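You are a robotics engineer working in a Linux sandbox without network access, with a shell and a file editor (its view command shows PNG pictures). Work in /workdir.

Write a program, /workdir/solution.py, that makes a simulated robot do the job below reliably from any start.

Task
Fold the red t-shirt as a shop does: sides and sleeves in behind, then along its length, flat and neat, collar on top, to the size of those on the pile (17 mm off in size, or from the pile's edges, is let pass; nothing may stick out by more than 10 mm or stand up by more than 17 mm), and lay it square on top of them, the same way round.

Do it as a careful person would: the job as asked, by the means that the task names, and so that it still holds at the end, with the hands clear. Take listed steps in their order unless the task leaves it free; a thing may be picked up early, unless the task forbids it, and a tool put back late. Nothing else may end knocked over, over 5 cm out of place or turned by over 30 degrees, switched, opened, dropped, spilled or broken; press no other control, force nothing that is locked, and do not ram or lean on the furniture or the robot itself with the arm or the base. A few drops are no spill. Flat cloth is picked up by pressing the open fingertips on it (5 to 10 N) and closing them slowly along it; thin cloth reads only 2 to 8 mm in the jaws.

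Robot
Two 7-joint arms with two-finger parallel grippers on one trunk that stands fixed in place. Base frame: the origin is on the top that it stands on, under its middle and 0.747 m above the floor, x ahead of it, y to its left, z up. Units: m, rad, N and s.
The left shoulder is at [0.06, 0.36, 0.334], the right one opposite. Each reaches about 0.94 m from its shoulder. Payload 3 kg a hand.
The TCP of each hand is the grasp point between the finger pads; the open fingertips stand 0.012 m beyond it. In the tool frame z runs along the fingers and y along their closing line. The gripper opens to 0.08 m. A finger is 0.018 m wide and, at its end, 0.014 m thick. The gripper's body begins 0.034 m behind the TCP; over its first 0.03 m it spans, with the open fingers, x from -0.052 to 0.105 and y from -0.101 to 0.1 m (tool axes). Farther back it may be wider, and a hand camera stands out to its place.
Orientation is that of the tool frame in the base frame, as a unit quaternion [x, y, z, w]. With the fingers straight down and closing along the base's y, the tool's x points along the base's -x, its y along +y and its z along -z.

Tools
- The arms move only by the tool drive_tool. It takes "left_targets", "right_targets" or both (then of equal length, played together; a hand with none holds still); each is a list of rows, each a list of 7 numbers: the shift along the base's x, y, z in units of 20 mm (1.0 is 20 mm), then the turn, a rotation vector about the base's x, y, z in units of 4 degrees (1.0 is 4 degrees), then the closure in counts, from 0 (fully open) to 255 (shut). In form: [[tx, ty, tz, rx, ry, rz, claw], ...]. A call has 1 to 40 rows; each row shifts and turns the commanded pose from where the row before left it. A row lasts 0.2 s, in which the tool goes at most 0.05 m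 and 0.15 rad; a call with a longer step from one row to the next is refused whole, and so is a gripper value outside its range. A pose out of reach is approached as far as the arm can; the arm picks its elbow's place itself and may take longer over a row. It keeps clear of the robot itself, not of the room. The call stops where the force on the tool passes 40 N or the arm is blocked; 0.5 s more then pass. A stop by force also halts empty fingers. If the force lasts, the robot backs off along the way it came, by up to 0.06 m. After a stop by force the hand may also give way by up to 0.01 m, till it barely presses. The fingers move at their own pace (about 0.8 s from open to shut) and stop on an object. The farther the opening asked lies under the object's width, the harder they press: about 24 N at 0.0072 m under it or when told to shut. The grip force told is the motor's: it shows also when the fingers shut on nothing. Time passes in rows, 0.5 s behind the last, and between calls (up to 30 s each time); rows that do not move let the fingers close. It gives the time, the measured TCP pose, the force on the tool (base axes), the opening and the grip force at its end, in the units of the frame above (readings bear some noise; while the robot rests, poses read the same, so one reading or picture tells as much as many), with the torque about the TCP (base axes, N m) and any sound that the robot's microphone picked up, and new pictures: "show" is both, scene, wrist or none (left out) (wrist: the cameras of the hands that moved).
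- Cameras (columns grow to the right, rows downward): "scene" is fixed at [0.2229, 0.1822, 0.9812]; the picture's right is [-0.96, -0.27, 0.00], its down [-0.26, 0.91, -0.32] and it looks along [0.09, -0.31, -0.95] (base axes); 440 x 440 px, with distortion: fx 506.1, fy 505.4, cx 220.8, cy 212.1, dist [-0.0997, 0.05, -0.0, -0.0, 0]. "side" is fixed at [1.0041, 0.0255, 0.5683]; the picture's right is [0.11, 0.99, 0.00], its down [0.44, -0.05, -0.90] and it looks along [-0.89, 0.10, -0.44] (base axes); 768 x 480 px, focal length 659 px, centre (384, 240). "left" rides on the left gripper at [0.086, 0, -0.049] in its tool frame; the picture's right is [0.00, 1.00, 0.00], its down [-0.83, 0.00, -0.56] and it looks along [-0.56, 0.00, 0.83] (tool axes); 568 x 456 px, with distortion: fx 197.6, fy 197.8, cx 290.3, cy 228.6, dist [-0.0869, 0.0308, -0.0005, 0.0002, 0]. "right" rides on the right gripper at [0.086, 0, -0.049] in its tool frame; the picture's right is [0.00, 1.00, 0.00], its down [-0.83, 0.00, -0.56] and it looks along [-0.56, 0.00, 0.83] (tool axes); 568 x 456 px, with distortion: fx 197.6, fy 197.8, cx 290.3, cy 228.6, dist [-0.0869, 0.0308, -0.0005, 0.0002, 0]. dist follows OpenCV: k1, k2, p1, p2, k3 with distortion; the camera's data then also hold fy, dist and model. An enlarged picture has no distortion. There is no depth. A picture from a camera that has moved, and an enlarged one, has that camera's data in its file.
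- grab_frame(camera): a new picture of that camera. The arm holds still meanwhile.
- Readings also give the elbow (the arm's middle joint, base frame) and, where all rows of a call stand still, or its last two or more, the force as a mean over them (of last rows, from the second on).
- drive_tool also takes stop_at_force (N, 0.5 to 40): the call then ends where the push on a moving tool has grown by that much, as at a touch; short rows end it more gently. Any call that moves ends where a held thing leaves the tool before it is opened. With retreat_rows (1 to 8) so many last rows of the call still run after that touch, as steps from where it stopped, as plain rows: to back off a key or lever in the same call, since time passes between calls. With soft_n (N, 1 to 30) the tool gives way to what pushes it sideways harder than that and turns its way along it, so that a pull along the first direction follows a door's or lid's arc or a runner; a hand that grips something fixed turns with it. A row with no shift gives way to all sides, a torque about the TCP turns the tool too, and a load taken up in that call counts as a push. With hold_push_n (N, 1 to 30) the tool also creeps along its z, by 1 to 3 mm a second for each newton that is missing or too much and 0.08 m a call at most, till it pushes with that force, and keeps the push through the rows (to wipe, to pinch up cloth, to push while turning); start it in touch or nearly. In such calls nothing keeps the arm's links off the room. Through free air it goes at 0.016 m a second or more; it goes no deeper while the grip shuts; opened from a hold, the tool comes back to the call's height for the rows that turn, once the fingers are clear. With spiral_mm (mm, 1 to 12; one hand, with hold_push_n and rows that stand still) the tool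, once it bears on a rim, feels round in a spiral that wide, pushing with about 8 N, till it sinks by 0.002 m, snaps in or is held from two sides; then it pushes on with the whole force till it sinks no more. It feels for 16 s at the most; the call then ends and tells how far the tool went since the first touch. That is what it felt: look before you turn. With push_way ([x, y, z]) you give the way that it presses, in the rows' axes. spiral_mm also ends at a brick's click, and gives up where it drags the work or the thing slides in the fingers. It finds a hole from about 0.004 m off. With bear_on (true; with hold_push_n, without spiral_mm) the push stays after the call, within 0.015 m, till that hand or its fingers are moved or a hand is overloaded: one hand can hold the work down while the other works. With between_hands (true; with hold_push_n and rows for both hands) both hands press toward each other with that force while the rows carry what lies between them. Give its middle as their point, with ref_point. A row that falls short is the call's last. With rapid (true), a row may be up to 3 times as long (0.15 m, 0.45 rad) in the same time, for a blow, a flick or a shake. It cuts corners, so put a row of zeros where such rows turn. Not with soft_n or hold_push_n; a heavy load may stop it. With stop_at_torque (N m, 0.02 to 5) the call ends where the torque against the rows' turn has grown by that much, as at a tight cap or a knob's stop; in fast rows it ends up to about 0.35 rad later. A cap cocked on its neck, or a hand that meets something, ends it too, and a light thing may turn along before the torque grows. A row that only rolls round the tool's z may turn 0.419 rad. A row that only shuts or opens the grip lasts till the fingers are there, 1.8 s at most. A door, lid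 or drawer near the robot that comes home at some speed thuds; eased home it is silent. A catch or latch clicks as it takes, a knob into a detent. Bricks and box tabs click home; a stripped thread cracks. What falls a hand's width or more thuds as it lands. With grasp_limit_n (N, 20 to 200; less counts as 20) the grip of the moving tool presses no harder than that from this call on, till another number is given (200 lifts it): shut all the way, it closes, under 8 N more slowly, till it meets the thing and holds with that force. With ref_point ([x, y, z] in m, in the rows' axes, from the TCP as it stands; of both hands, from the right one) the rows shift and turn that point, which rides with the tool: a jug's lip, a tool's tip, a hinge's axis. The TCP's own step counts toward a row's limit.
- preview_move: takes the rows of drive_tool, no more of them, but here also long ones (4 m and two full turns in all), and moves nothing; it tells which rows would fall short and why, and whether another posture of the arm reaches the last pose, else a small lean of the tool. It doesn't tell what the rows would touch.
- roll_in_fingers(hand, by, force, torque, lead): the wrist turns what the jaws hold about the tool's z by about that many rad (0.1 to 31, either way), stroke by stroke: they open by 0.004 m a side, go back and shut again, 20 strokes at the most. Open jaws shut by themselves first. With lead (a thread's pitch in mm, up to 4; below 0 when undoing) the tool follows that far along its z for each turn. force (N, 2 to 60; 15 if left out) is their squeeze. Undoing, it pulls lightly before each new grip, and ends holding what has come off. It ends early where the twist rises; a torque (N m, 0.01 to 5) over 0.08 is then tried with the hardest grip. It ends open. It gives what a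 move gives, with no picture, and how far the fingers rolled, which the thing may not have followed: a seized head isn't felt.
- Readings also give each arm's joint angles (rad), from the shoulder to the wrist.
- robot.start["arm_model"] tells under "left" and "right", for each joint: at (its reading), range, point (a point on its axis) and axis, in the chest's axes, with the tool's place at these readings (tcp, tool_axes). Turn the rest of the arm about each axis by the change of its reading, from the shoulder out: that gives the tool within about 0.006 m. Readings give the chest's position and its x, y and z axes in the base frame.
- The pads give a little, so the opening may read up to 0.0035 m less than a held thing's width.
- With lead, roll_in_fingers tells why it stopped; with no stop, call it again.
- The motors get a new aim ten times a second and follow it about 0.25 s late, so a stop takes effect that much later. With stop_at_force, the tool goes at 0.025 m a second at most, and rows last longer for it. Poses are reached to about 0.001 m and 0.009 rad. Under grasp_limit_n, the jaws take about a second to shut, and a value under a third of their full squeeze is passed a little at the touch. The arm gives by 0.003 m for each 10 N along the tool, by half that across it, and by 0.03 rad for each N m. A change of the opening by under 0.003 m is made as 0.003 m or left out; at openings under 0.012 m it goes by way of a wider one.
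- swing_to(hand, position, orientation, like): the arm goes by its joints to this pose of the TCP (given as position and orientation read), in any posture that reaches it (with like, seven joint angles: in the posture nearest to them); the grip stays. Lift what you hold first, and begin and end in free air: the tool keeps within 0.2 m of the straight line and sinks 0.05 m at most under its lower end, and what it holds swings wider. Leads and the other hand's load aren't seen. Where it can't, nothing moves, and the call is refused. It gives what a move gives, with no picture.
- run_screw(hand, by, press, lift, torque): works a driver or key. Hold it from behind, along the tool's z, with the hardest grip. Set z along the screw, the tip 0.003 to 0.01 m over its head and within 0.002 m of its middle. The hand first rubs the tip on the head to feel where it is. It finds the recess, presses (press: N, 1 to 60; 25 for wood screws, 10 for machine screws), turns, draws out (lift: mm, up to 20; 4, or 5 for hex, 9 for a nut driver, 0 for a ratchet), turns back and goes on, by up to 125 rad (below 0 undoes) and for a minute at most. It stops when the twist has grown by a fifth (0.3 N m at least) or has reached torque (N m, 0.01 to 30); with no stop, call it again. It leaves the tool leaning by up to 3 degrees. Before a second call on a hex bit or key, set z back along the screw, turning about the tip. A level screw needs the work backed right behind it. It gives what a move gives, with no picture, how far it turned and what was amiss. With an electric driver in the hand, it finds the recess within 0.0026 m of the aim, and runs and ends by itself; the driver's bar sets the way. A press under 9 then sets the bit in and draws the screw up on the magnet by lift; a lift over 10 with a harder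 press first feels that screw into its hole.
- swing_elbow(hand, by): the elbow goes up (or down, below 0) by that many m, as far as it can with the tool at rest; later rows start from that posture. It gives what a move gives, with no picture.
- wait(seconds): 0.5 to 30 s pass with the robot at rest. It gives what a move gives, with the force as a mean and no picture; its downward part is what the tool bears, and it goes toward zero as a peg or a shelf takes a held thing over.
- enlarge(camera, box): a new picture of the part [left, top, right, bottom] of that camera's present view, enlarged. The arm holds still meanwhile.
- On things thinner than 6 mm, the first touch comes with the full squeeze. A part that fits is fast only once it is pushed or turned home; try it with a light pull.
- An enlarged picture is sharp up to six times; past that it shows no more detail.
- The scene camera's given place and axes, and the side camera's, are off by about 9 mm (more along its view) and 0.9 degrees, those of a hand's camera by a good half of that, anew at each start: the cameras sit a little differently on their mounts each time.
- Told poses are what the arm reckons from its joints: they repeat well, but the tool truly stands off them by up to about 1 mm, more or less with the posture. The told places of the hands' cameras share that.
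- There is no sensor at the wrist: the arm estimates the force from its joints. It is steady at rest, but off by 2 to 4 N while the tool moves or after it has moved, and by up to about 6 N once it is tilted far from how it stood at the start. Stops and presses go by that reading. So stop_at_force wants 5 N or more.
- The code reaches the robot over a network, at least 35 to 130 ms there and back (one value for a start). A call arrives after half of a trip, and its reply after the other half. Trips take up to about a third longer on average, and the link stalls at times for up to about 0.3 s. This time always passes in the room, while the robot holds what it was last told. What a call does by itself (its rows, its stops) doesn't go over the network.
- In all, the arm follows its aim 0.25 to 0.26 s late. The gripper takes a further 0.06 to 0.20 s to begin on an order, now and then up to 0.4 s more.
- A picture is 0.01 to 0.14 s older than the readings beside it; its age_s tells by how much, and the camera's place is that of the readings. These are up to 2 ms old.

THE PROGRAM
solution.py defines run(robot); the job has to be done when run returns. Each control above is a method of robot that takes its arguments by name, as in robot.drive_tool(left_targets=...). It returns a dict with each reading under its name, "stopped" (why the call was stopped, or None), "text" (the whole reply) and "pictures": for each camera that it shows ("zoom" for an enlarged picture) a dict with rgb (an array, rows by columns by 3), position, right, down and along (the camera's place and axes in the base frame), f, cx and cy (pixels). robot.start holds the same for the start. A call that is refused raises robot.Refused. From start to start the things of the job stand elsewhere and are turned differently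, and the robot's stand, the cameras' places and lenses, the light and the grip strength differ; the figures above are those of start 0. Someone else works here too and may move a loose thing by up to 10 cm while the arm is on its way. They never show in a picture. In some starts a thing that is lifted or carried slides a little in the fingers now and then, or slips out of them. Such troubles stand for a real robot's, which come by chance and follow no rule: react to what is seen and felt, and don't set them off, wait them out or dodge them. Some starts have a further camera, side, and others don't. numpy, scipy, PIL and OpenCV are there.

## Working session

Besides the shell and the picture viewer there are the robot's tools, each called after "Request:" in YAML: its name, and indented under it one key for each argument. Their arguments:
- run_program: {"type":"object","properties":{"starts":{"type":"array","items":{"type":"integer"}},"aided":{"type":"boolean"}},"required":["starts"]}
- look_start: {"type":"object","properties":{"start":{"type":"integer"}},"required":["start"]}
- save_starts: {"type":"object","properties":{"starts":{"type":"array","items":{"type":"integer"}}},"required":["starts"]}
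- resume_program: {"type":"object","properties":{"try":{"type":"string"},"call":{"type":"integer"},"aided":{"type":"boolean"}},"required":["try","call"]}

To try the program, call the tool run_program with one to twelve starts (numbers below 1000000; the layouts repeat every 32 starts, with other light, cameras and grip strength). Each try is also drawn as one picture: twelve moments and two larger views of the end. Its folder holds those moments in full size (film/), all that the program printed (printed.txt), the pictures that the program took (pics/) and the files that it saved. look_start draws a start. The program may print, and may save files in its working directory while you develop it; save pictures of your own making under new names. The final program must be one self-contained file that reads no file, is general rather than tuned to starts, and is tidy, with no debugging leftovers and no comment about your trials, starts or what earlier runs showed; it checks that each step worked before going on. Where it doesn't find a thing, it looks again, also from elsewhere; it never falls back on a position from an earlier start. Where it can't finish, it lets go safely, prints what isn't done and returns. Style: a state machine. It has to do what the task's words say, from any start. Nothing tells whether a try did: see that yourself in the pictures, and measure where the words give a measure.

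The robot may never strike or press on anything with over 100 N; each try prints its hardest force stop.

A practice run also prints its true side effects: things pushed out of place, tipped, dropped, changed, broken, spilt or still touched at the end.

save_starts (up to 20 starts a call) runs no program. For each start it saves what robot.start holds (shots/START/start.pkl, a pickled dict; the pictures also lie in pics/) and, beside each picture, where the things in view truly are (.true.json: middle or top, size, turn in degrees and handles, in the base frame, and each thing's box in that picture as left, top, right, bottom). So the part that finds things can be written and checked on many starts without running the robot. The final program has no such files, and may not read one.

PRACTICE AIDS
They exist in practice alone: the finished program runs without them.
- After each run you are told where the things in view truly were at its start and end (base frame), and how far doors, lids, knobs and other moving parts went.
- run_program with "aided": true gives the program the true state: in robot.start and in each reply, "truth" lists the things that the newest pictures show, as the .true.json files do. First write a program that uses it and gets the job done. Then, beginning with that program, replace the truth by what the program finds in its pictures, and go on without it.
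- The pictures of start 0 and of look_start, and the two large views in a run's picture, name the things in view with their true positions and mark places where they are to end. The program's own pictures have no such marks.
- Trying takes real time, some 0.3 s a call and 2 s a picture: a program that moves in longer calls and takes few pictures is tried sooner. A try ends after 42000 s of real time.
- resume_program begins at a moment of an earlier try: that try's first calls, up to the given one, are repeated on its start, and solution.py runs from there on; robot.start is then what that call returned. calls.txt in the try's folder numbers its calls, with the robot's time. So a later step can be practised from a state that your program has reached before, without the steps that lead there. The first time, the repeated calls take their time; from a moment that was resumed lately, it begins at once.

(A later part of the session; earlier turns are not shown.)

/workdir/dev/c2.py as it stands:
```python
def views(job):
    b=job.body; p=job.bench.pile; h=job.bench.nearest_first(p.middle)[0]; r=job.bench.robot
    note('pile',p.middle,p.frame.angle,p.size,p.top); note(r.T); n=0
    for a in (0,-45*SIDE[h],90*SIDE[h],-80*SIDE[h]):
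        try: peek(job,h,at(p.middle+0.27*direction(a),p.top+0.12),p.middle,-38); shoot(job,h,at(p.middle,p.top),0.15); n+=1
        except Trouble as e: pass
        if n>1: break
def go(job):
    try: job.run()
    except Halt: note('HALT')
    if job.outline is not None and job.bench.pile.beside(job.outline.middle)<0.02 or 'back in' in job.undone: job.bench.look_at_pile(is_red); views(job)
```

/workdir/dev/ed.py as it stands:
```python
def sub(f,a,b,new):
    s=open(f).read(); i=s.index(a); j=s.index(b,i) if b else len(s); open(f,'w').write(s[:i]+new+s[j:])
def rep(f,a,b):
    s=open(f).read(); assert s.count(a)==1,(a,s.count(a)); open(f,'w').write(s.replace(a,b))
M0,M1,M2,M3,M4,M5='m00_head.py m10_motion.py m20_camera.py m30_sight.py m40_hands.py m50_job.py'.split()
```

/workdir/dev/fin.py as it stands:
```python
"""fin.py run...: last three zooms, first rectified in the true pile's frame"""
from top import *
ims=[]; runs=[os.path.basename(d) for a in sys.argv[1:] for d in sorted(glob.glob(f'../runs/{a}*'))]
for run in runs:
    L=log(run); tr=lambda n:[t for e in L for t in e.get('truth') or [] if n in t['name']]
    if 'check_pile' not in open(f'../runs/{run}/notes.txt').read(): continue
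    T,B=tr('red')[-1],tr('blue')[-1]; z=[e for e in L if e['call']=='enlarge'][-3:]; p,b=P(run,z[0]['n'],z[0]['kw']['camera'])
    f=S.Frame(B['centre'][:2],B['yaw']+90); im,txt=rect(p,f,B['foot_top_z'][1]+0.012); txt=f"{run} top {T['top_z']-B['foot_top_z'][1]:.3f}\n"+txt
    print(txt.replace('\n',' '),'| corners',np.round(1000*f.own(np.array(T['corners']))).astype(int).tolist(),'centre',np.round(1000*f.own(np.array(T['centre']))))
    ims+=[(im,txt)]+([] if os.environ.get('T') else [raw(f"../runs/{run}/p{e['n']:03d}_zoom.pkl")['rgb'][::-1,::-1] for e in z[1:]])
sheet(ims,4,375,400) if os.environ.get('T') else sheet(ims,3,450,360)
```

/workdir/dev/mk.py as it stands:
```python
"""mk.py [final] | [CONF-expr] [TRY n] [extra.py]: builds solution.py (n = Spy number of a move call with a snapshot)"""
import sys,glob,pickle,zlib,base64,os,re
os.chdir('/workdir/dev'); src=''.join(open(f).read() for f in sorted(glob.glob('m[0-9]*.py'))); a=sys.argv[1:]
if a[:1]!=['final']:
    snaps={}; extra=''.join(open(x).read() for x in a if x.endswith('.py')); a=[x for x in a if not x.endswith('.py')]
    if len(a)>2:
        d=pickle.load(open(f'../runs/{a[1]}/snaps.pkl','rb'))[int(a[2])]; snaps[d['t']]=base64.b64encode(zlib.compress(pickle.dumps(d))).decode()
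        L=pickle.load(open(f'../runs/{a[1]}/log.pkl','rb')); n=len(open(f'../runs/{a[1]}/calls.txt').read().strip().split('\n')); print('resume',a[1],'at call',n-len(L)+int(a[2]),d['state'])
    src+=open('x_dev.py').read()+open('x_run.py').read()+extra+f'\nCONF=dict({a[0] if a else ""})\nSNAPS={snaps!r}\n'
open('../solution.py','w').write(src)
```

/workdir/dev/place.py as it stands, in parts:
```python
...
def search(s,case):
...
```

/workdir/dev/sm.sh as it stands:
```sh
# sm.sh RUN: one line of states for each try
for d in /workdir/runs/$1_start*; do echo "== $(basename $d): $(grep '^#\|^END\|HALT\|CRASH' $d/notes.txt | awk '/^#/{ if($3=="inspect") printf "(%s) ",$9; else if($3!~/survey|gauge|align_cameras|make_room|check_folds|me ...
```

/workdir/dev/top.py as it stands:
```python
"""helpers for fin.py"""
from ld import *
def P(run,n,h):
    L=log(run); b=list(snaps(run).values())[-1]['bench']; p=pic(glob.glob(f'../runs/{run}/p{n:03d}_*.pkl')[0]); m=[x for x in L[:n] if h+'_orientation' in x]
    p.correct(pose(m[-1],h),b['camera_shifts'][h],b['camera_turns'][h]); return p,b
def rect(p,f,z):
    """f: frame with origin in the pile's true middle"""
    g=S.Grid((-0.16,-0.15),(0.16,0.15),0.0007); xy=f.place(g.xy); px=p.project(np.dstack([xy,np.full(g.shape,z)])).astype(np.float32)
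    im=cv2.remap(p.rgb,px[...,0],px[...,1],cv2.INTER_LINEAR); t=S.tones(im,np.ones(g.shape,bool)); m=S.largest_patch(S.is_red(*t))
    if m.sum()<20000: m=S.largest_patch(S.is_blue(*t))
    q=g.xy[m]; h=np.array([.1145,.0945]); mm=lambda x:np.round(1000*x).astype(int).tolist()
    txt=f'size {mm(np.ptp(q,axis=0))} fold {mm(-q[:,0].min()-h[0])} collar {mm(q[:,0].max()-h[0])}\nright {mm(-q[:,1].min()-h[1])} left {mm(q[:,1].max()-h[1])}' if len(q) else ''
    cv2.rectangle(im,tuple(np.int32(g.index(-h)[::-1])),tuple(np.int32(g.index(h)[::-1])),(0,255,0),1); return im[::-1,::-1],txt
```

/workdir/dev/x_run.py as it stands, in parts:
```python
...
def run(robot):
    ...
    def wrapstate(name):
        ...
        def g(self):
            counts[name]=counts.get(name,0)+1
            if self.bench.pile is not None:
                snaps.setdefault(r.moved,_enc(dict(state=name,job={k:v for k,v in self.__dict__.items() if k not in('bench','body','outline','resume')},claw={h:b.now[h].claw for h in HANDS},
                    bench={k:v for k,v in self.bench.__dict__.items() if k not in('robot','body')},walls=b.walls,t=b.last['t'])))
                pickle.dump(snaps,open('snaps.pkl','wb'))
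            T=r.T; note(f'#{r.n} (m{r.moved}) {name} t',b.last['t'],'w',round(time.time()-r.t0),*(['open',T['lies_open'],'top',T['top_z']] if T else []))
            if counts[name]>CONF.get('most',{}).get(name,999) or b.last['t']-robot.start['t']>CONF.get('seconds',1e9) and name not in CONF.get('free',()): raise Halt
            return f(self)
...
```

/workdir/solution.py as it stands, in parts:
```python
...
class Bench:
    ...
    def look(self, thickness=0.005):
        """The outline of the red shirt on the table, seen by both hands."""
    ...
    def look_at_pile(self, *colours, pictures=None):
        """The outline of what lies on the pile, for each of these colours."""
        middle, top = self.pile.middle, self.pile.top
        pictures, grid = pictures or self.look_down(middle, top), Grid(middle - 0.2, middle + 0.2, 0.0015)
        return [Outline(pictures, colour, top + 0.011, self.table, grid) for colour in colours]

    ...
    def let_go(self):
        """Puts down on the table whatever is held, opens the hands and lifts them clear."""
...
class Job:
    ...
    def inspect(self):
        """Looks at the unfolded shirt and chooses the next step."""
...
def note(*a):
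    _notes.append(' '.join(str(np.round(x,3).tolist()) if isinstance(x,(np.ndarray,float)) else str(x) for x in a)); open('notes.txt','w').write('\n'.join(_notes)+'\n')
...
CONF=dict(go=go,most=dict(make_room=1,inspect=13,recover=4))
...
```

```bash
cd /workdir/dev; python3 - <<'E'
from ed import *
rep('x_run.py',"or b.last['t']-robot.start['t']>CONF.get('seconds',1e9) and","or (b.last['t']-robot.start['t']>CONF.get('seconds',1e9) or time.time()-r.t0>CONF.get('wall',1e9)) and")
open('c12.py','w').write(open('c2.py').read()+'''
def truths(job,tag):
    r=job.bench.robot
    for name in ('blue','yellow','green'):
        t=[t for e in r.log for t in e.get('truth') or [] if name in t['name']][-1]; note(tag,name,t['centre'],t['yaw'],t['tilt'],t['size'],t['foot_top_z'])
    note(tag,r.T)
def go2(job):
    go(job); note('VIEWS',job.bench.robot.n)
    if 'back in' in job.undone:
        truths(job,'BEFORE'); CONF['wall']=1e9
        try:
            s=job.inspect(); note('next',s.__name__); s(); job.bench.look_at_pile(is_blue); job.bench.look()
        except Trouble as e: note('PRINT redo',e); job.bench.let_go()
        truths(job,'AFTER')
FREE_STATES='locate_pile check_packet fetch_pile carry check_pile pat return_pile finish'.split()
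''')
rep('fin.py',"L=log(run); tr=","L=log(run); m=__import__('re').search(r'VIEWS (\\d+)',open(f'../runs/{run}/notes.txt').read()); L=L[:int(m[1])] if m else L; tr=")
E
python3 mk.py "go=go2,wall=3900,free=FREE_STATES,most=dict(recover=6)" c12.py; python3 -c "import ast;ast.parse(open('../solution.py').read())"; cat dry.py | head -30
```

```text
"""dry.py layout: runs solution.py's moves on the kinematic stand-in, without pictures"""
import sys,types,os,fake
M=types.ModuleType('M'); exec(compile(open('/workdir/solution.py').read(),'solution.py','exec'),M.__dict__); os.chdir('/tmp/w')
M.Bench.unmoved=lambda *a:True; M.shoot=lambda *a:None; M.Bench.enlarged=M.Bench.picture=lambda *a:None
def check_packet(s): pass
def check_pile(s): pass
M.Job.check_packet=check_packet; M.Job.check_pile=check_pile; open('notes.txt','w').close()
import numpy as np
plan1=M.Body.plan
def plan(body,o,*k):
    try: return plan1(body,o,*k)
    except M.NoWay:
        if os.environ.get('D'):
            st=dict(body.now)
            for h,(first,*_) in o[0].items(): p=body.keys(h,st[h].pose,[first])[0][1]; st[h]=M.Stance(p,0,body.arms[h].posture(p))
            c,W=body.arrange(o[0],st); paths={h:np.array([[*w.tip,w.yaw,w.pitch,w.roll] for w in v])[None] for h,v in W.items()}; J,left=body.margins(paths,st,8)
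            for i in range(len(W[h])): print('  ',*[f"{h[0]} {np.round(p[0,i,:3],2).tolist()}{np.round(p[0,i,3:]).astype(int).tolist()} {np.round(J[h][0,i],1).tolist()}" for h,p in paths.items()],*[f"{h[0]}.{k}{v[0,i].argmin()}={v[0,i].min():.3f}" for (h,k),v in left.items() if v[0,i].min()<dict(reach=.18,aim=-.02,room=.035,floor=.014)[k]])
        raise
M.Body.plan=plan
try: M.run(fake.Fake(M,int(sys.argv[1])))
except Exception as e: print('FAILED',repr(e))
print(''.join(l[:200] for l in open('notes.txt') if 'plan' in l[:10] or 'Error' in l or 'nopeek' in l))
```

Request:
run_program:
  starts: [235,238,239,241,229,230]
  aided: true

```text
start 235: the simulator could not run this start; take another

start 238: the simulator could not run this start; take another

start 239: the simulator could not run this start; take another

start 241: the simulator could not run this start; take another

start 229: the simulator could not run this start; take another

start 230: the simulator could not run this start; take another
```

```bash
cd /workdir; ls -dt runs/* | head -8; df -h /workdir /tmp | cat; du -sh runs; free -g | cat
```

```text
runs/075_start238
runs/075_start239
runs/075_start235
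runs/075_start229
runs/075_start230
runs/075_start241
runs/074_start196
runs/074_start194
Filesystem      Size  Used Avail Use% Mounted on
/dev/vda        252G  4.6G   77G   6% /
/dev/vda        252G  4.6G   77G   6% /
2.7G	runs
               total        used        free      shared  buff/cache   available
Mem:               3           0           3           0           0           3
Swap:              0           0           0
```

```bash
cd /workdir; ls -laR runs/075_start238 | head -20
```

```text
runs/075_start238:
total 4632
drwxr-xr-x   4 agent agent   4096 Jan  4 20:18 .
drwxr-xr-x 172 agent agent   4096 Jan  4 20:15 ..
drwxr-xr-x   2 agent agent   4096 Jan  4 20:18 .link
-rw-r--r--   1 agent agent 132678 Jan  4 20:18 log.pkl
-rw-r--r--   1 agent agent    884 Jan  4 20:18 notes.txt
-rw-r--r--   1 agent agent 132598 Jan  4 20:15 p002_left.pkl
-rw-r--r--   1 agent agent 139109 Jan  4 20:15 p003_right.pkl
-rw-r--r--   1 agent agent 125532 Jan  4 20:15 p005_left.pkl
-rw-r--r--   1 agent agent 133294 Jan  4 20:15 p006_right.pkl
-rw-r--r--   1 agent agent 110459 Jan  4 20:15 p007_zoom.pkl
-rw-r--r--   1 agent agent 119900 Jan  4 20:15 p008_zoom.pkl
-rw-r--r--   1 agent agent 111414 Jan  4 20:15 p011_left.pkl
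-rw-r--r--   1 agent agent 112714 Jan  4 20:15 p012_zoom.pkl
-rw-r--r--   1 agent agent 126291 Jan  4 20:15 p018_right.pkl
-rw-r--r--   1 agent agent 127324 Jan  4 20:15 p019_zoom.pkl
-rw-r--r--   1 agent agent 124997 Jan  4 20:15 p023_left.pkl
-rw-r--r--   1 agent agent 135165 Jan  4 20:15 p024_right.pkl
-rw-r--r--   1 agent agent 127705 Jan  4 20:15 p026_left.pkl
```

Request:
run_program:
  starts: [267,270,271,273,261,262]
  aided: true

```text
start 267: the program ran to its end; ended at 616 s after 386 calls; force stops 0; side effects: red tee on the floor; tee pile was pushed out of place; picture: runs/076_start267/film.png
truly, at the start (base frame, m): red t-shirt middle [0.235, 0.182, 0.018], its own corners (two of the hem, then the upper outer ends) [[0.289, 0.194, 0.0], [0.23, 0.177, -0.002], [0.215, 0.249, -0.002], [0.254, 0.06, -0.002]], the middle of its top edge [0.183, 0.157, -0.002], 22% lying open; folded blue t-shirt middle [0.192, 0.569, 0.049], turned 102.0 degrees; folded yellow t-shirt middle [0.182, 0.572, 0.027], turned 104.0 degrees; folded green t-shirt middle [0.189, 0.566, 0.007], turned 101.0 degrees
truly, at the end (base frame, m): red t-shirt middle [0.414, -0.186, -0.724], its own corners (two of the hem, then the upper outer ends) [[0.466, -0.264, -0.742], [0.297, -0.212, -0.742], [0.478, -0.228, -0.732], [0.47, -0.013, -0.735]], the middle of its top edge [0.42, -0.066, -0.741], 26% lying open; folded blue t-shirt middle [0.186, 0.568, 0.049], turned 83.0 degrees; folded yellow t-shirt middle [0.164, 0.618, 0.027], turned 90.0 degrees; folded green t-shirt middle [0.168, 0.617, 0.007], turned 87.0 degrees
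fetch_pile: the pile has not come all the way
edges beyond those of the pile: [[-2, 14], [23, 16]] mm, standing up: 24 mm
check_pile: the t-shirt does not lie flat and square on the pile
inspect: the red t-shirt is not in sight
Not done: the t-shirt is not folded.

start 270: the program ran to its end; ended at 544 s after 374 calls; force stops 0; side effects: none; picture: runs/076_start270/film.png
truly, at the start (base frame, m): red t-shirt middle [0.213, 0.057, 0.015], its own corners (two of the hem, then the upper outer ends) [[0.266, 0.075, -0.004], [0.209, 0.052, -0.005], [0.188, 0.123, -0.006], [0.244, -0.062, -0.005]], the middle of its top edge [0.164, 0.028, -0.005], 22% lying open; folded blue t-shirt middle [0.323, 0.487, 0.045], turned 39.0 degrees; folded yellow t-shirt middle [0.319, 0.496, 0.024], turned 40.0 degrees; folded green t-shirt middle [0.318, 0.486, 0.003], turned 37.0 degrees
truly, at the end (base frame, m): red t-shirt middle [0.254, 0.014, 0.024], its own corners (two of the hem, then the upper outer ends) [[0.222, -0.041, -0.005], [0.269, 0.047, -0.006], [0.222, 0.045, 0.023], [0.197, 0.0, -0.006]], the middle of its top edge [0.231, 0.058, 0.016], 16% lying open; folded blue t-shirt middle [0.323, 0.485, 0.045], turned 40.0 degrees
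edges beyond those of the pile: [[1, 7], [9, 8]] mm, standing up: 25 mm
edges beyond those of the pile: [[4, 7], [2, 8]] mm, standing up: 14 mm
edges beyond those of the pile: [[-4, 7], [1, 11]] mm, standing up: 13 mm
edges beyond those of the pile: [[-4, 7], [1, 11]] mm, standing up: 12 mm
Done: the red t-shirt lies folded on the pile.

start 271: the program ran to its end; ended at 850 s after 499 calls; force stops 0; side effects: none; picture: runs/076_start271/film.png
truly, at the start (base frame, m): red t-shirt middle [0.171, 0.152, 0.015], its own corners (two of the hem, then the upper outer ends) [[0.225, 0.164, -0.004], [0.166, 0.148, -0.006], [0.152, 0.22, -0.006], [0.19, 0.031, -0.006]], the middle of its top edge [0.119, 0.128, -0.005], 22% lying open; folded blue t-shirt middle [0.189, 0.534, 0.045], turned 63.0 degrees; folded yellow t-shirt middle [0.183, 0.545, 0.024], turned 64.0 degrees; folded green t-shirt middle [0.186, 0.536, 0.003], turned 61.0 degrees
truly, at the end (base frame, m): red t-shirt middle [0.235, -0.002, 0.019], its own corners (two of the hem, then the upper outer ends) [[0.277, 0.03, -0.006], [0.284, 0.035, 0.001], [0.193, -0.025, 0.023], [0.199, -0.015, -0.006]], the middle of its top edge [0.243, 0.005, 0.009], 19% lying open; folded blue t-shirt middle [0.189, 0.534, 0.045], turned 63.0 degrees; folded yellow t-shirt middle [0.183, 0.546, 0.024], turned 64.0 degrees; folded green t-shirt middle [0.186, 0.536, 0.003], turned 61.0 degrees
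edges beyond those of the pile: [[4, 6], [-8, 19]] mm, standing up: 27 mm
edges beyond those of the pile: [[5, 6], [-7, 20]] mm, standing up: 24 mm
edges beyond those of the pile: [[5, 9], [-6, 20]] mm, standing up: 24 mm
edges beyond those of the pile: [[7, 11], [-4, 19]] mm, standing up: 18 mm
edges beyond those of the pile: [[7, 10], [-3, 19]] mm, standing up: 19 mm
check_pile: the t-shirt does not lie flat and square on the pile
draw_out: the t-shirt is no longer where it was seen
draw_out: the t-shirt is no longer where it was seen
draw_out: the t-shirt is no longer where it was seen
draw_out: the t-shirt is no longer where it was seen
draw_out: the t-shirt is no longer where it was seen
draw_out: the t-shirt is no longer where it was seen

start 273: the program ran to its end; ended at 205 s after 143 calls; force stops 1, the hardest at 49 N; side effects: red tee on the floor; picture: runs/076_start273/film.png
truly, at the start (base frame, m): red t-shirt middle [0.199, 0.056, 0.019], its own corners (two of the hem, then the upper outer ends) [[0.252, 0.039, 0.0], [0.192, 0.055, -0.002], [0.217, 0.124, -0.002], [0.152, -0.058, -0.002]], the middle of its top edge [0.141, 0.062, -0.001], 22% lying open; folded blue t-shirt middle [0.408, 0.484, 0.049], turned 30.0 degrees; folded yellow t-shirt middle [0.404, 0.489, 0.028], turned 32.0 degrees; folded green t-shirt middle [0.403, 0.481, 0.007], turned 29.0 degrees
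truly, at the end (base frame, m): red t-shirt middle [0.352, -0.012, -0.725], its own corners (two of the hem, then the upper outer ends) [[0.451, 0.086, -0.705], [0.492, 0.146, -0.739], [0.344, -0.01, -0.742], [0.338, -0.148, -0.742]], the middle of its top edge [0.272, -0.081, -0.735], 29% lying open
inspect: the red t-shirt is not in sight
Not done: the t-shirt is not folded.

start 261: the program ran to its end; ended at 267 s after 178 calls; force stops 0; side effects: tee pile was pushed out of place; picture: runs/076_start261/film.png
truly, at the start (base frame, m): red t-shirt middle [0.187, 0.141, 0.017], its own corners (two of the hem, then the upper outer ends) [[0.14, 0.112, -0.002], [0.19, 0.147, -0.003], [0.227, 0.084, -0.004], [0.129, 0.25, -0.003]], the middle of its top edge [0.228, 0.182, -0.003], 22% lying open; folded blue t-shirt middle [0.189, -0.14, 0.047], turned -74.0 degrees; folded yellow t-shirt middle [0.199, -0.142, 0.026], turned -73.0 degrees; folded green t-shirt middle [0.193, -0.136, 0.005], turned -76.0 degrees
truly, at the end (base frame, m): red t-shirt middle [0.431, 0.009, 0.002], its own corners (two of the hem, then the upper outer ends) [[0.381, 0.058, -0.003], [0.54, 0.251, 0.002], [0.224, 0.126, 0.003], [0.539, -0.227, 0.004]], the middle of its top edge [0.312, -0.121, -0.003], 74% lying open; folded blue t-shirt middle [0.386, -0.426, 0.047], turned -75.0 degrees; folded yellow t-shirt middle [0.396, -0.427, 0.026], turned -74.0 degrees; folded green t-shirt middle [0.389, -0.421, 0.005], turned -76.0 degrees
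spread: not enough reach for the left arm near [0.27 0.21 0.17]
spread: not enough reach for the left arm near [0.27 0.21 0.17]
spread: not enough reach for the left arm near [0.28 0.22 0.18]
spread: not enough reach for the left arm near [0.27 0.21 0.17]
spread: not enough reach for the left arm near [0.31 0.29 0.25]
spread: not enough reach for the left arm near [0.31 0.29 0.25]
spread: not enough reach for the left arm near [0.28 0.22 0.18]

start 262: the program ran to its end; ended at 1022 s after 671 calls; force stops 5, the hardest at 56 N; side effects: none; picture: runs/076_start262/film.png
truly, at the start (base frame, m): red t-shirt middle [0.223, -0.052, 0.021], its own corners (two of the hem, then the upper outer ends) [[0.271, -0.025, 0.003], [0.219, -0.059, 0.001], [0.185, 0.007, 0.001], [0.276, -0.164, 0.001]], the middle of its top edge [0.18, -0.091, 0.001], 22% lying open
truly, at the end (base frame, m): red t-shirt middle [0.337, -0.025, 0.027], its own corners (two of the hem, then the upper outer ends) [[0.358, -0.011, 0.001], [0.327, 0.027, 0.005], [0.305, -0.04, 0.012], [0.287, 0.033, 0.001]], the middle of its top edge [0.259, -0.021, 0.001], 20% lying open; folded blue t-shirt middle [0.307, 0.265, 0.052], turned 104.0 degrees; folded yellow t-shirt middle [0.295, 0.258, 0.03], turned 105.0 degrees; folded green t-shirt middle [0.302, 0.253, 0.01], turned 102.0 degrees
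fold_length: there is no room to fold the t-shirt where it lies
edges beyond those of the pile: [[-2, 7], [2, 10]] mm, standing up: 18 mm
edges beyond those of the pile: [[5, 7], [0, 11]] mm, standing up: 10 mm
Done: the red t-shirt lies folded on the pile.
```

```bash
cd /workdir/dev; sh sm.sh 076; grep -h "BEFORE\|AFTER" ../runs/076*/notes.txt | cut -c1-120; grep -h "^STOP" ../runs/076*/notes.txt | cut -c1-100; timeout 300 python3 fin.py 076_start270 076_start262
```

```text
== 076_start261: (0.22) draw:72 gather:72 (0.22) draw:90 (0.4) spread:107 (0.74) spread:124 recover:130 (0.74) spread:132 recover:138 (0.74) spread:140 recover:146 (0.74) spread:148 recover:154 (0.74) spread:156 recover:162 (0.74) spread:164 recover:170 (0.74) spread:172 recover:178 HALT END t 266.8 w 676 
      2 PRINT spread: not enough reach for the left arm near [0.27 0.21 0.17]
      1 PRINT spread: not enough reach for the left arm near [0.28 0.22 0.18]
      1 PRINT spread: not enough reach for the left arm near [0.27 0.21 0.17]
      2 PRINT spread: not enough reach for the left arm near [0.31 0.29 0.25]
      1 PRINT spread: not enough reach for the left arm near [0.28 0.22 0.18]
== 076_start262: (0.22) draw:71 (0.45) spread:88 (0.69) smooth:105 slide:105 (0.7) smooth:118 (0.86) side:133 side:148 slide:148 side:164 length:179 slide:179 length:194 slide:194 length:210 slide:210 length:226 slide:226 length:242 recover:242 (0.49) spread:247 draw:247 (0.33) spread:267 (0.55) spread:284 (0.65) spread:303 (0.52) spread:320 (0.35) spread:338 (0.46) spread:353 (0.31) draw:370 (0.39) spread:387 (0.64) spread:404 (0.68) smooth:424 slide:424 (0.66) smooth:437 (0.78) side:454 side:469 slide:469 side:484 length:501 slide:501 length:517 check_packet:536 slide:539 check_packet:556 carry:559 check_pile:575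 pat:583 check_pile:608 return_pile:615 (0.26) gather:638 END t 1021.5 w 4650 
      1 PRINT fold_length: there is no room to fold the t-shirt where it lies
      1 PRINT edges beyond those of the pile: [[-2, 7], [2, 10]] mm, standing up: 18 mm
      1 PRINT edges beyond those of the pile: [[5, 7], [0, 11]] mm, standing up: 10 mm
      1 PRINT Done: the red t-shirt lies folded on the pile.
== 076_start267: (0.22) draw:46 (0.41) spread:62 (0.53) spread:79 (0.73) smooth:97 slide:97 (0.69) smooth:111 (0.78) side:126 side:140 slide:140 side:155 length:170 slide:170 length:186 check_packet:205 slide:208 check_packet:226 fetch_pile:229 recover:243 check_packet:248 carry:251 check_pile:266 recover:274 (0.28) gather:278 (0.2) draw:303 (0.31) spread:320 (0.62) spread:337 (0.26) give_up:364 return_pile:367 END t 615.5 w 2188 
      1 PRINT fetch_pile: the pile has not come all the way
      1 PRINT edges beyond those of the pile: [[-2, 14], [23, 16]] mm, standing up: 24 mm
      1 PRINT check_pile: the t-shirt does not lie flat and square on the pile
      1 PRINT inspect: the red t-shirt is not in sight
      1 PRINT Not done: the t-shirt is not folded.
== 076_start270: (0.22) draw:46 (0.45) spread:63 (0.45) spread:80 (0.73) smooth:97 slide:97 (0.68) smooth:111 (0.73) smooth:126 (0.75) side:140 side:154 slide:154 side:171 length:187 slide:187 length:204 check_packet:223 slide:226 check_packet:242 carry:245 check_pile:261 pat:271 check_pile:295 pat:302 check_pile:314 pat:321 check_pile:321 (0.27) gather:342 END t 543.7 w 2070 
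      1 PRINT edges beyond those of the pile: [[1, 7], [9, 8]] mm, standing up: 25 mm
      1 PRINT edges beyond those of the pile: [[4, 7], [2, 8]] mm, standing up: 14 mm
      1 PRINT edges beyond those of the pile: [[-4, 7], [1, 11]] mm, standing up: 13 mm
      1 PRINT edges beyond those of the pile: [[-4, 7], [1, 11]] mm, standing up: 12 mm
      1 PRINT Done: the red t-shirt lies folded on the pile.
== 076_start271: (0.22) draw:46 (0.38) spread:63 (0.65) spread:81 (0.43) draw:99 (0.4) spread:116 (0.66) side:134 slide:134 smooth:147 side:163 side:177 slide:177 side:195 length:210 slide:210 length:227 check_packet:246 slide:249 check_packet:267 slide:270 check_packet:288 slide:291 check_packet:308 carry:311 check_pile:327 pat:335 check_pile:343 pat:350 check_pile:365 pat:372 check_pile:386 pat:393 check_pile:406 recover:413 (0.25) gather:417 (0.19) draw:442 recover:448 (0.19) draw:452 recover:458 (0.19) draw:462 recover:468 (0.19) draw:472 recover:478 (0.19) draw:482 recover:488 (0.19) draw:492 recover:498 HALT END t 849.6 w 3159 
      1 TEXT the left upper arm leant on something, up to 5 N
      1 PRINT edges beyond those of the pile: [[4, 6], [-8, 19]] mm, standing up: 27 mm
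      1 PRINT edges beyond those of the pile: [[5, 6], [-7, 20]] mm, standing up: 24 mm
      1 PRINT edges beyond those of the pile: [[5, 9], [-6, 20]] mm, standing up: 24 mm
      1 PRINT edges beyond those of the pile: [[7, 11], [-4, 19]] mm, standing up: 18 mm
      1 PRINT edges beyond those of the pile: [[7, 10], [-3, 19]] mm, standing up: 19 mm
      1 PRINT check_pile: the t-shirt does not lie flat and square on the pile
      6 PRINT draw_out: the t-shirt is no longer where it was seen
== 076_start273: (0.22) draw:46 (0.43) spread:62 (0.58) spread:81 (0.59) smooth:99 slide:99 (0.58) spread:112 (0.29) give_up:140 END t 204.6 w 698 
      1 PRINT inspect: the red t-shirt is not in sight
      1 PRINT Not done: the t-shirt is not folded.
BEFORE blue [0.307, 0.265, 0.052] 104.0 0 [0.189, 0.229, 0.021] [0.041, 0.062]
BEFORE yellow [0.295, 0.258, 0.03] 105.0 0 [0.189, 0.229, 0.021] [0.018, 0.043]
BEFORE green [0.302, 0.253, 0.01] 102.0 0 [0.189, 0.229, 0.021] [-0.003, 0.022]
BEFORE {'name': 'red t-shirt', 'centre': [0.318, 0.254, 0.075], 'corners': [[0.373, 0.369, 0.081], [0.187, 0.297, 0.073]
AFTER blue [0.307, 0.265, 0.052] 104.0 0 [0.189, 0.229, 0.021] [0.041, 0.062]
AFTER yellow [0.295, 0.258, 0.03] 105.0 0 [0.189, 0.229, 0.021] [0.018, 0.043]
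AFTER green [0.302, 0.253, 0.01] 102.0 0 [0.189, 0.229, 0.021] [-0.003, 0.022]
AFTER {'name': 'red t-shirt', 'centre': [0.337, -0.025, 0.027], 'corners': [[0.195, 0.028, 0.001], [0.204, -0.018, 0.019
BEFORE blue [0.324, 0.485, 0.045] 40.0 0 [0.189, 0.229, 0.021] [0.035, 0.056]
BEFORE yellow [0.321, 0.494, 0.024] 40.0 0 [0.189, 0.229, 0.021] [0.012, 0.036]
BEFORE green [0.32, 0.484, 0.003] 38.0 0 [0.189, 0.229, 0.021] [-0.009, 0.016]
BEFORE {'name': 'red t-shirt', 'centre': [0.327, 0.473, 0.069], 'corners': [[0.321, 0.614, 0.06], [0.191, 0.488, 0.068],
AFTER blue [0.323, 0.485, 0.045] 40.0 0 [0.189, 0.229, 0.021] [0.035, 0.056]
AFTER yellow [0.321, 0.494, 0.024] 40.0 0 [0.189, 0.229, 0.021] [0.012, 0.036]
AFTER green [0.32, 0.484, 0.003] 38.0 0 [0.189, 0.229, 0.021] [-0.009, 0.016]
AFTER {'name': 'red t-shirt', 'centre': [0.254, 0.014, 0.024], 'corners': [[0.239, 0.097, 0.0], [0.146, 0.028, 0.002], [
STOP 261 stopped in row 1 (right hand): the force on the tool passed its limit at 47 N (the readings
STOP 262 stopped in row 3 (right hand): the force on the tool passed its limit at 56 N (the readings
STOP 263 stopped in row 3 (right hand): the force on the tool passed its limit at 52 N (the readings
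STOP 450 stopped in row 9 (right hand): the force on the tool passed its limit at 52 N (the readings
STOP 451 stopped in row 7 (right hand): the force on the tool passed its limit at 55 N (the readings
STOP 660 stopped in row 7 (left hand): the held thing left the tool; the commanded pose is now the m
STOP 77 stopped in row 6 (right hand): the force on the tool passed its limit at 49 N (the readings 
076_start270 top 0.031 size [230, 193] fold -2 collar 3 right -2 left 6 | corners [[101, -81], [88, 100], [-111, 75], [-103, -87]] centre [-11.   5.]
076_start262 top 0.033 size [233, 197] fold 0 collar 4 right -6 left 14 | corners [[-89, -85], [109, -60], [88, 108], [-110, 85]] centre [-8. 13.]
```

View /workdir/v/a.png

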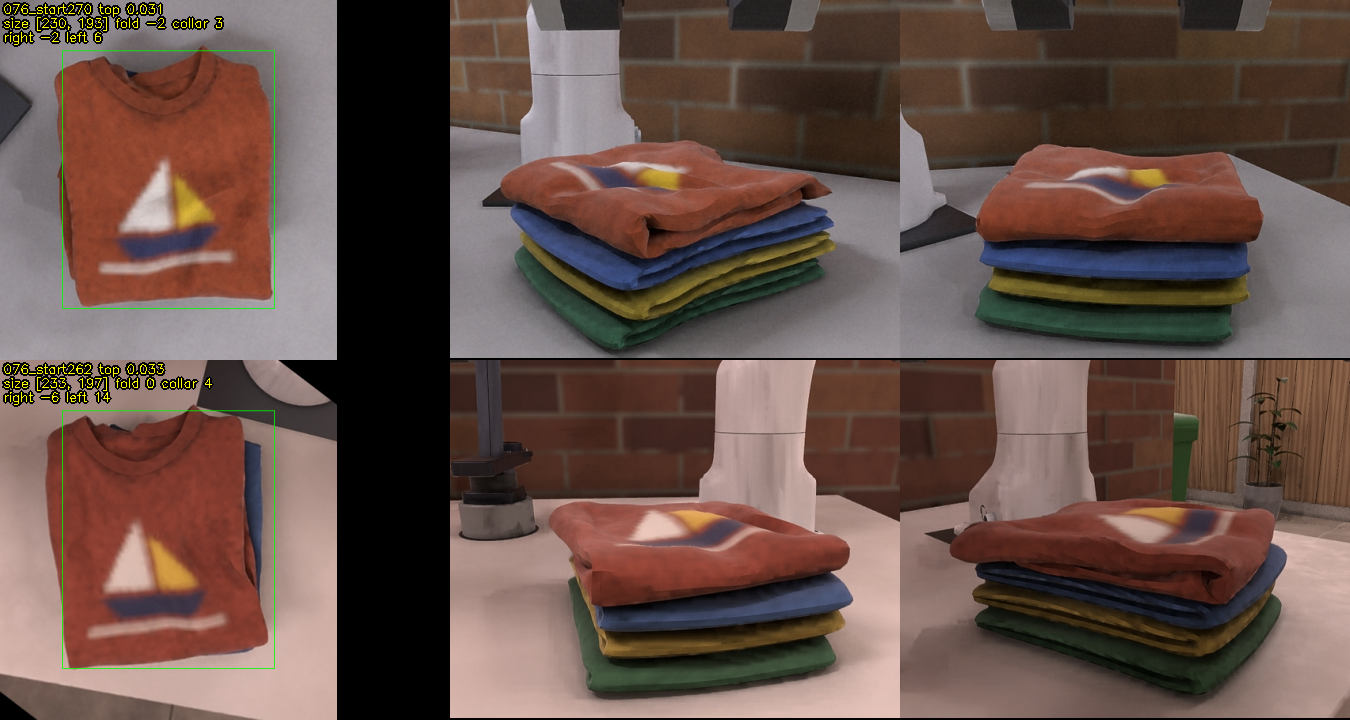

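```bash
cd /workdir/dev; grep -A3 "spread\|slide\|smooth\|draw" ../runs/076_start273/notes.txt | grep "^#\|plan\|shut" | cut -c1-200; echo;  grep -A3 "^#3.. .*\(spread\|draw\)" ../runs/076_start267/notes.txt | grep "^#\|plan\|shut"| cut -c1-200; timeout 550 python3 ov.py 4 076_start273:1,2,3,4 076_start267:-4,-3,-2,-1 076_start271:1,2,3,4,5,6,7,8
```

```text
#50 (m46) draw_out t 43.0 w 38 open 0.22 top 0.062
   plan 0 cost 3.6 r [0.165, -0.056][52, 30]->[0.164, -0.163, 0.017][61, 33, -2]
   shut 0.003
#66 (m62) spread t 69.5 w 149 open 0.43 top 0.044
   plan 2 cost 45.1 l [0.458, 0.2][136, -10]->[0.486, 0.34, 0.017][217, -17, 25] r [0.175, -0.152][21, 22]->[0.329, -0.089, 0.017][3, 12, 16]
#85 (m81) spread t 109.6 w 322 open 0.58 top 0.041
   plan 0 cost 10.2 l [0.266, 0.293][-10, 33]->[0.483, 0.319, 0.017][-42, 8, 0] r [0.347, -0.053][13, 3]->[0.341, -0.071, 0.017][-15, 3, 8]
   shut 0.003 0.004
#103 (m99) smooth t 137.8 w 461 open 0.59 top 0.033
#103 (m99) slide t 137.8 w 472 open 0.59 top 0.033
   plan 0 cost 0.8 l [0.426, 0.176][-51, 12]->[0.277, 0.151, -0.003][-16, 12, 0] r [0.258, 0.008][37, 4]->[0.236, -0.083, -0.003][72, 4, 0]
#111 (m111) inspect t 158.8 w 524 open 0.58 top 0.03
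#116 (m112) spread t 161.6 w 528 open 0.58 top 0.03
   plan 0 cost 87.2 l [0.12, 0.195][-92, 35]->[0.483, 0.319, 0.017][11, 1, -5] r [0.316, -0.101][28, 13]->[0.341, -0.071, 0.017][-12, 11, 9]
   shut 0.004 0.004

#307 (m303) draw_out t 492.0 w 1760 open 0.2 top 0.078
   plan 0 cost 2.7 r [0.169, 0.038][-15, 15]->[0.333, -0.318, 0.017][11, 21, 9]
   shut 0.003
#324 (m320) spread t 521.7 w 1882 open 0.31 top 0.04
   plan 0 cost 4.0 l [0.412, 0.074][-41, 2]->[0.435, 0.161, 0.017][-10, 8, -2] r [0.345, -0.322][-1, 27]->[0.321, -0.264, 0.017][-14, 29, 16]
   shut 0.005 0.003
#341 (m337) spread t 546.9 w 2012 open 0.62 top 0.027
   plan 1 cost 21.1 l [0.265, 0.162][-24, 15]->[0.435, 0.161, 0.017][-4, 7, -4] r [0.357, -0.252][-154, -17]->[0.321, -0.264, 0.017][-216, -19, -24]
   shut 0.003 0.003
```

View /workdir/v/a.png

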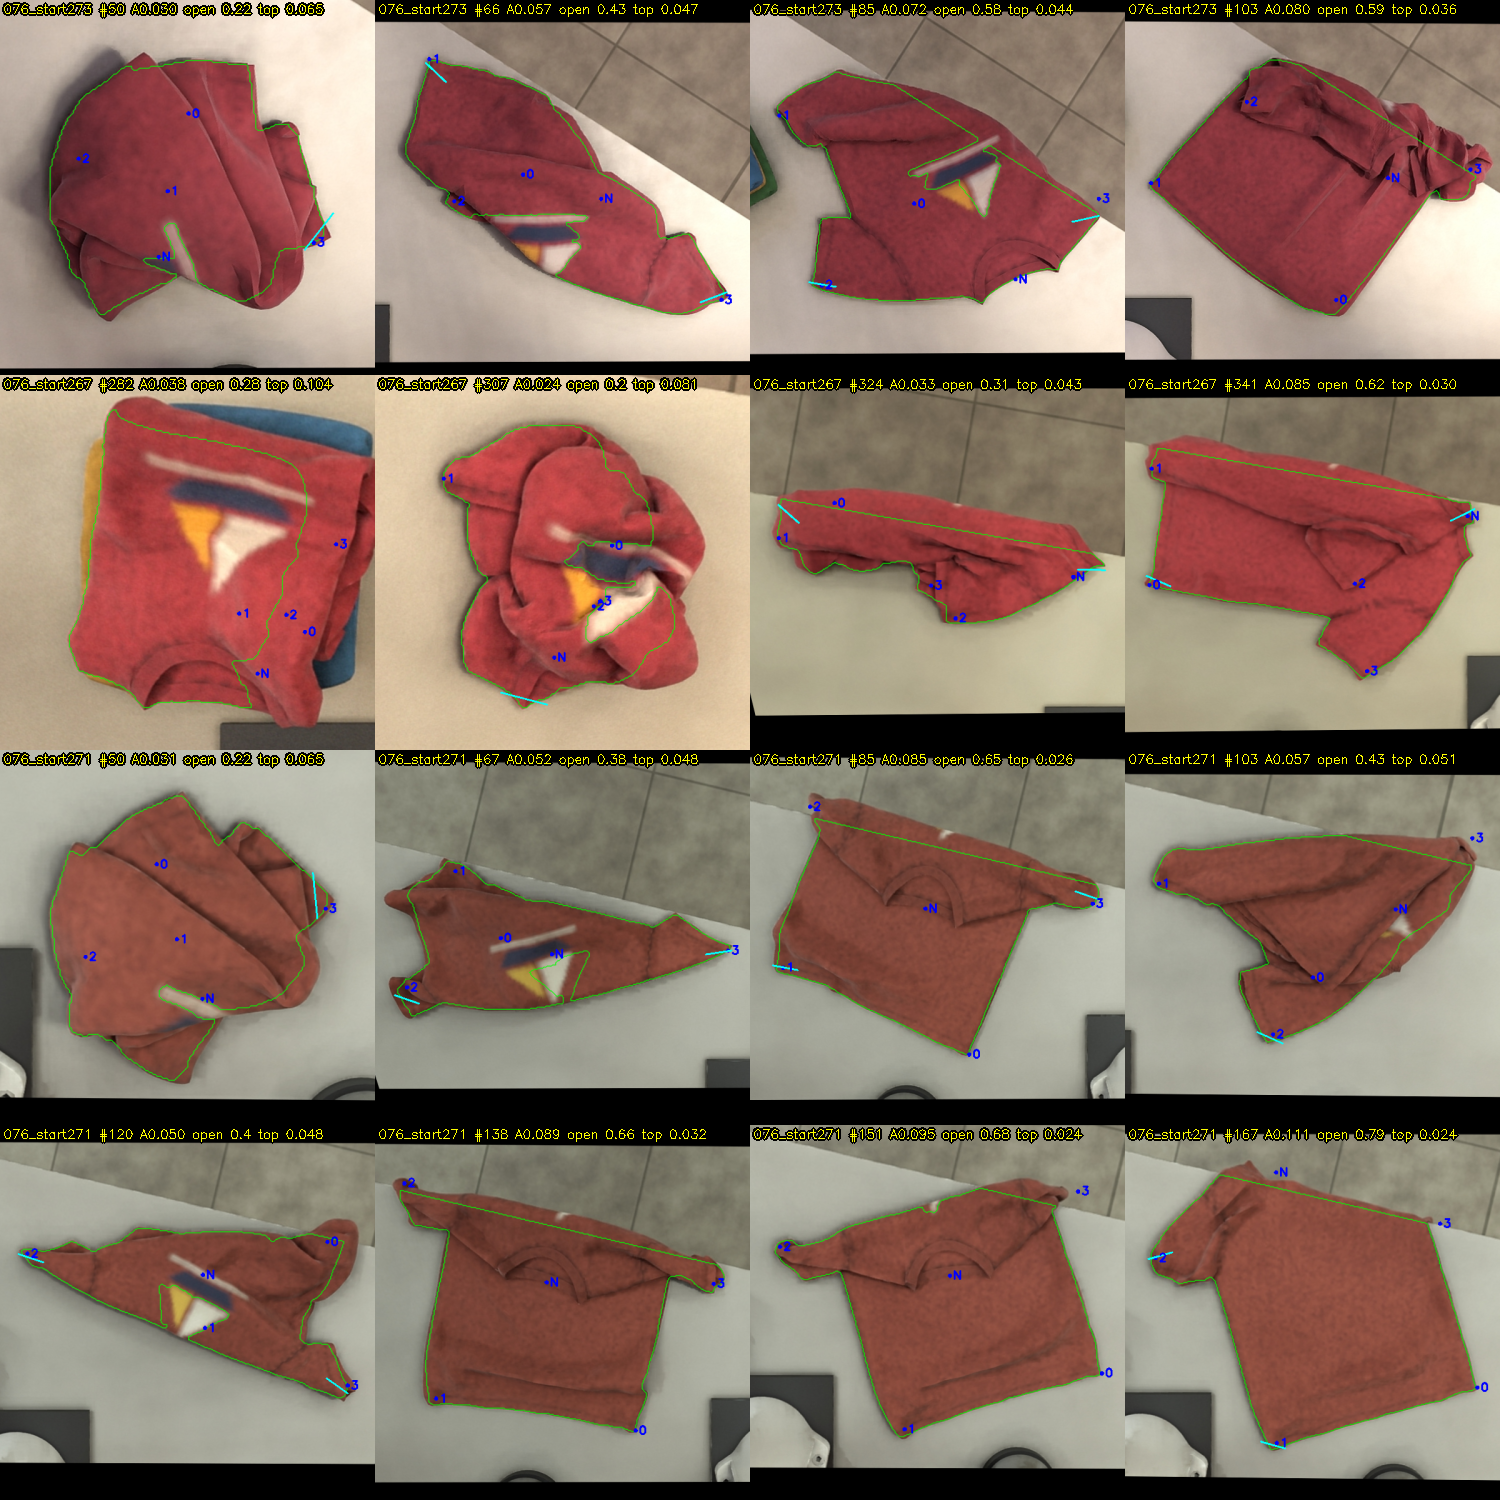

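```bash
cd /workdir/dev; sed -n '/^#12[0-9] .*spread/,/^#14/p' ../runs/076_start261/notes.txt | cut -c1-200; sed -n '/(m179) fold_length/,/(m242) recover/p' ../runs/076_start262/notes.txt | grep -v check_folds| cut -c1-170;  sed -n '/(m229) fetch_pile/,/(m251) carry/p' ../runs/076_start267/notes.txt | cut -c1-170; grep -B3 "^TEXT" ../runs/076_start271/notes.txt | cut -c1-170; timeout 550 python3 ov.py 4 076_start261:5 076_start262:7,8,9,10,11,12,13,14,15,16,17,18,19,20,21,22,23,24 076_start271:-1
```

```text
#128 (m124) spread t 152.8 w 541 open 0.74 top 0.027
   plan 11 cost 25.6 l [0.239, 0.127][-2, 8]->[0.484, 0.244, 0.016][1, 6, -2] r [0.544, -0.218][-142, 13]->[0.524, -0.22, 0.016][-245, -11, 14]
   plan 11 cost 25.6 l [0.239, 0.127][-2, 8]->[0.484, 0.244, 0.016][1, 6, -2] r [0.544, -0.218][-142, 13]->[0.524, -0.22, 0.016][-245, -11, 14]
   plan 11 cost 25.6 l [0.239, 0.127][-2, 8]->[0.484, 0.244, 0.016][1, 6, -2] r [0.544, -0.218][-142, 13]->[0.524, -0.22, 0.016][-245, -11, 14]
PRINT spread: not enough reach for the left arm near [0.27 0.21 0.17]
#130 (m130) recover t 165.5 w 557 open 0.74 top 0.027
#131 (m131) inspect t 167.6 w 558 open 0.74 top 0.027
#136 (m132) spread t 169.3 w 561 open 0.74 top 0.027
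   plan 3 cost 26.1 l [0.239, 0.127][-5, 7]->[0.53, 0.246, 0.016][-11, 6, -2] r [0.544, -0.218][-142, 14]->[0.53, -0.221, 0.016][-245, -4, 13]
   plan 3 cost 26.1 l [0.239, 0.127][-5, 7]->[0.53, 0.246, 0.016][-11, 6, -2] r [0.544, -0.218][-142, 14]->[0.53, -0.221, 0.016][-245, -4, 13]
   plan 3 cost 26.1 l [0.239, 0.127][-5, 7]->[0.53, 0.246, 0.016][-11, 6, -2] r [0.544, -0.218][-142, 14]->[0.53, -0.221, 0.016][-245, -4, 13]
PRINT spread: not enough reach for the left arm near [0.27 0.21 0.17]
#138 (m138) recover t 182.4 w 577 open 0.74 top 0.027
#139 (m139) inspect t 184.0 w 578 open 0.74 top 0.027
#144 (m140) spread t 185.7 w 581 open 0.74 top 0.027
#183 (m179) fold_length t 234.5 w 844 open 0.48 top 0.026
#183 (m179) slide t 234.5 w 852 open 0.48 top 0.026
   plan 0 cost 0.3 l [0.336, 0.123][-28, 9]->[0.431, 0.103, 0.0][-46, 9, 0] r [0.288, -0.117][55, 12]->[0.311, -0.11, 0.0][37, 12, 0]
#198 (m194) fold_length t 255.1 w 917 open 0.49 top 0.026
#198 (m194) slide t 255.1 w 924 open 0.49 top 0.026
   plan 0 cost 0.2 l [0.437, 0.133][-31, 1]->[0.439, 0.134, 0.0][-31, 1, 0] r [0.245, -0.107][54, 15]->[0.247, -0.106, 0.0][54, 15, 0]
#214 (m210) fold_length t 275.3 w 975 open 0.48 top 0.024
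#214 (m210) slide t 275.3 w 983 open 0.48 top 0.024
   plan 0 cost 0.2 l [0.437, 0.133][-31, 1]->[0.437, 0.134, 0.0][-31, 1, 0] r [0.293, -0.155][41, 15]->[0.293, -0.154, 0.0][41, 15, 0]
#230 (m226) fold_length t 295.6 w 1034 open 0.48 top 0.025
#230 (m226) slide t 295.6 w 1041 open 0.48 top 0.025
   plan 0 cost 0.2 l [0.437, 0.133][-31, 1]->[0.438, 0.134, 0.0][-31, 1, 0] r [0.293, -0.059][52, 7]->[0.294, -0.058, 0.0][52, 7, 0]
#246 (m242) fold_length t 315.7 w 1094 open 0.49 top 0.024
PRINT fold_length: there is no room to fold the t-shirt where it lies
#246 (m242) recover t 315.7 w 1098 open 0.49 top 0.024
#233 (m229) fetch_pile t 378.8 w 1273 open 0.28 top 0.043
   plan 0 cost 1.0 l [0.193, 0.567][41, 30]->[0.313, 0.219, 0.057][41, 30, 0]
PRINT fetch_pile: the pile has not come all the way
#245 (m243) recover t 402.3 w 1294 open 0.28 top 0.043
#246 (m246) locate_pile t 403.8 w 1294 open 0.28 top 0.043
#250 (m248) check_packet t 408.6 w 1299 open 0.28 top 0.043
#255 (m251) carry t 412.4 w 1304 open 0.28 top 0.043
   plan 0 cost 32.0 l [0.331, -0.107][-100, 1]->[0.246, 0.504, 0.069][-112, -20, 13]
   press l z0.0079 y0.0019 F[-0.2, 0.8, 5.5]
   shut 0.008
TEXT 325 the left upper arm leant on something, up to 5 N
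```

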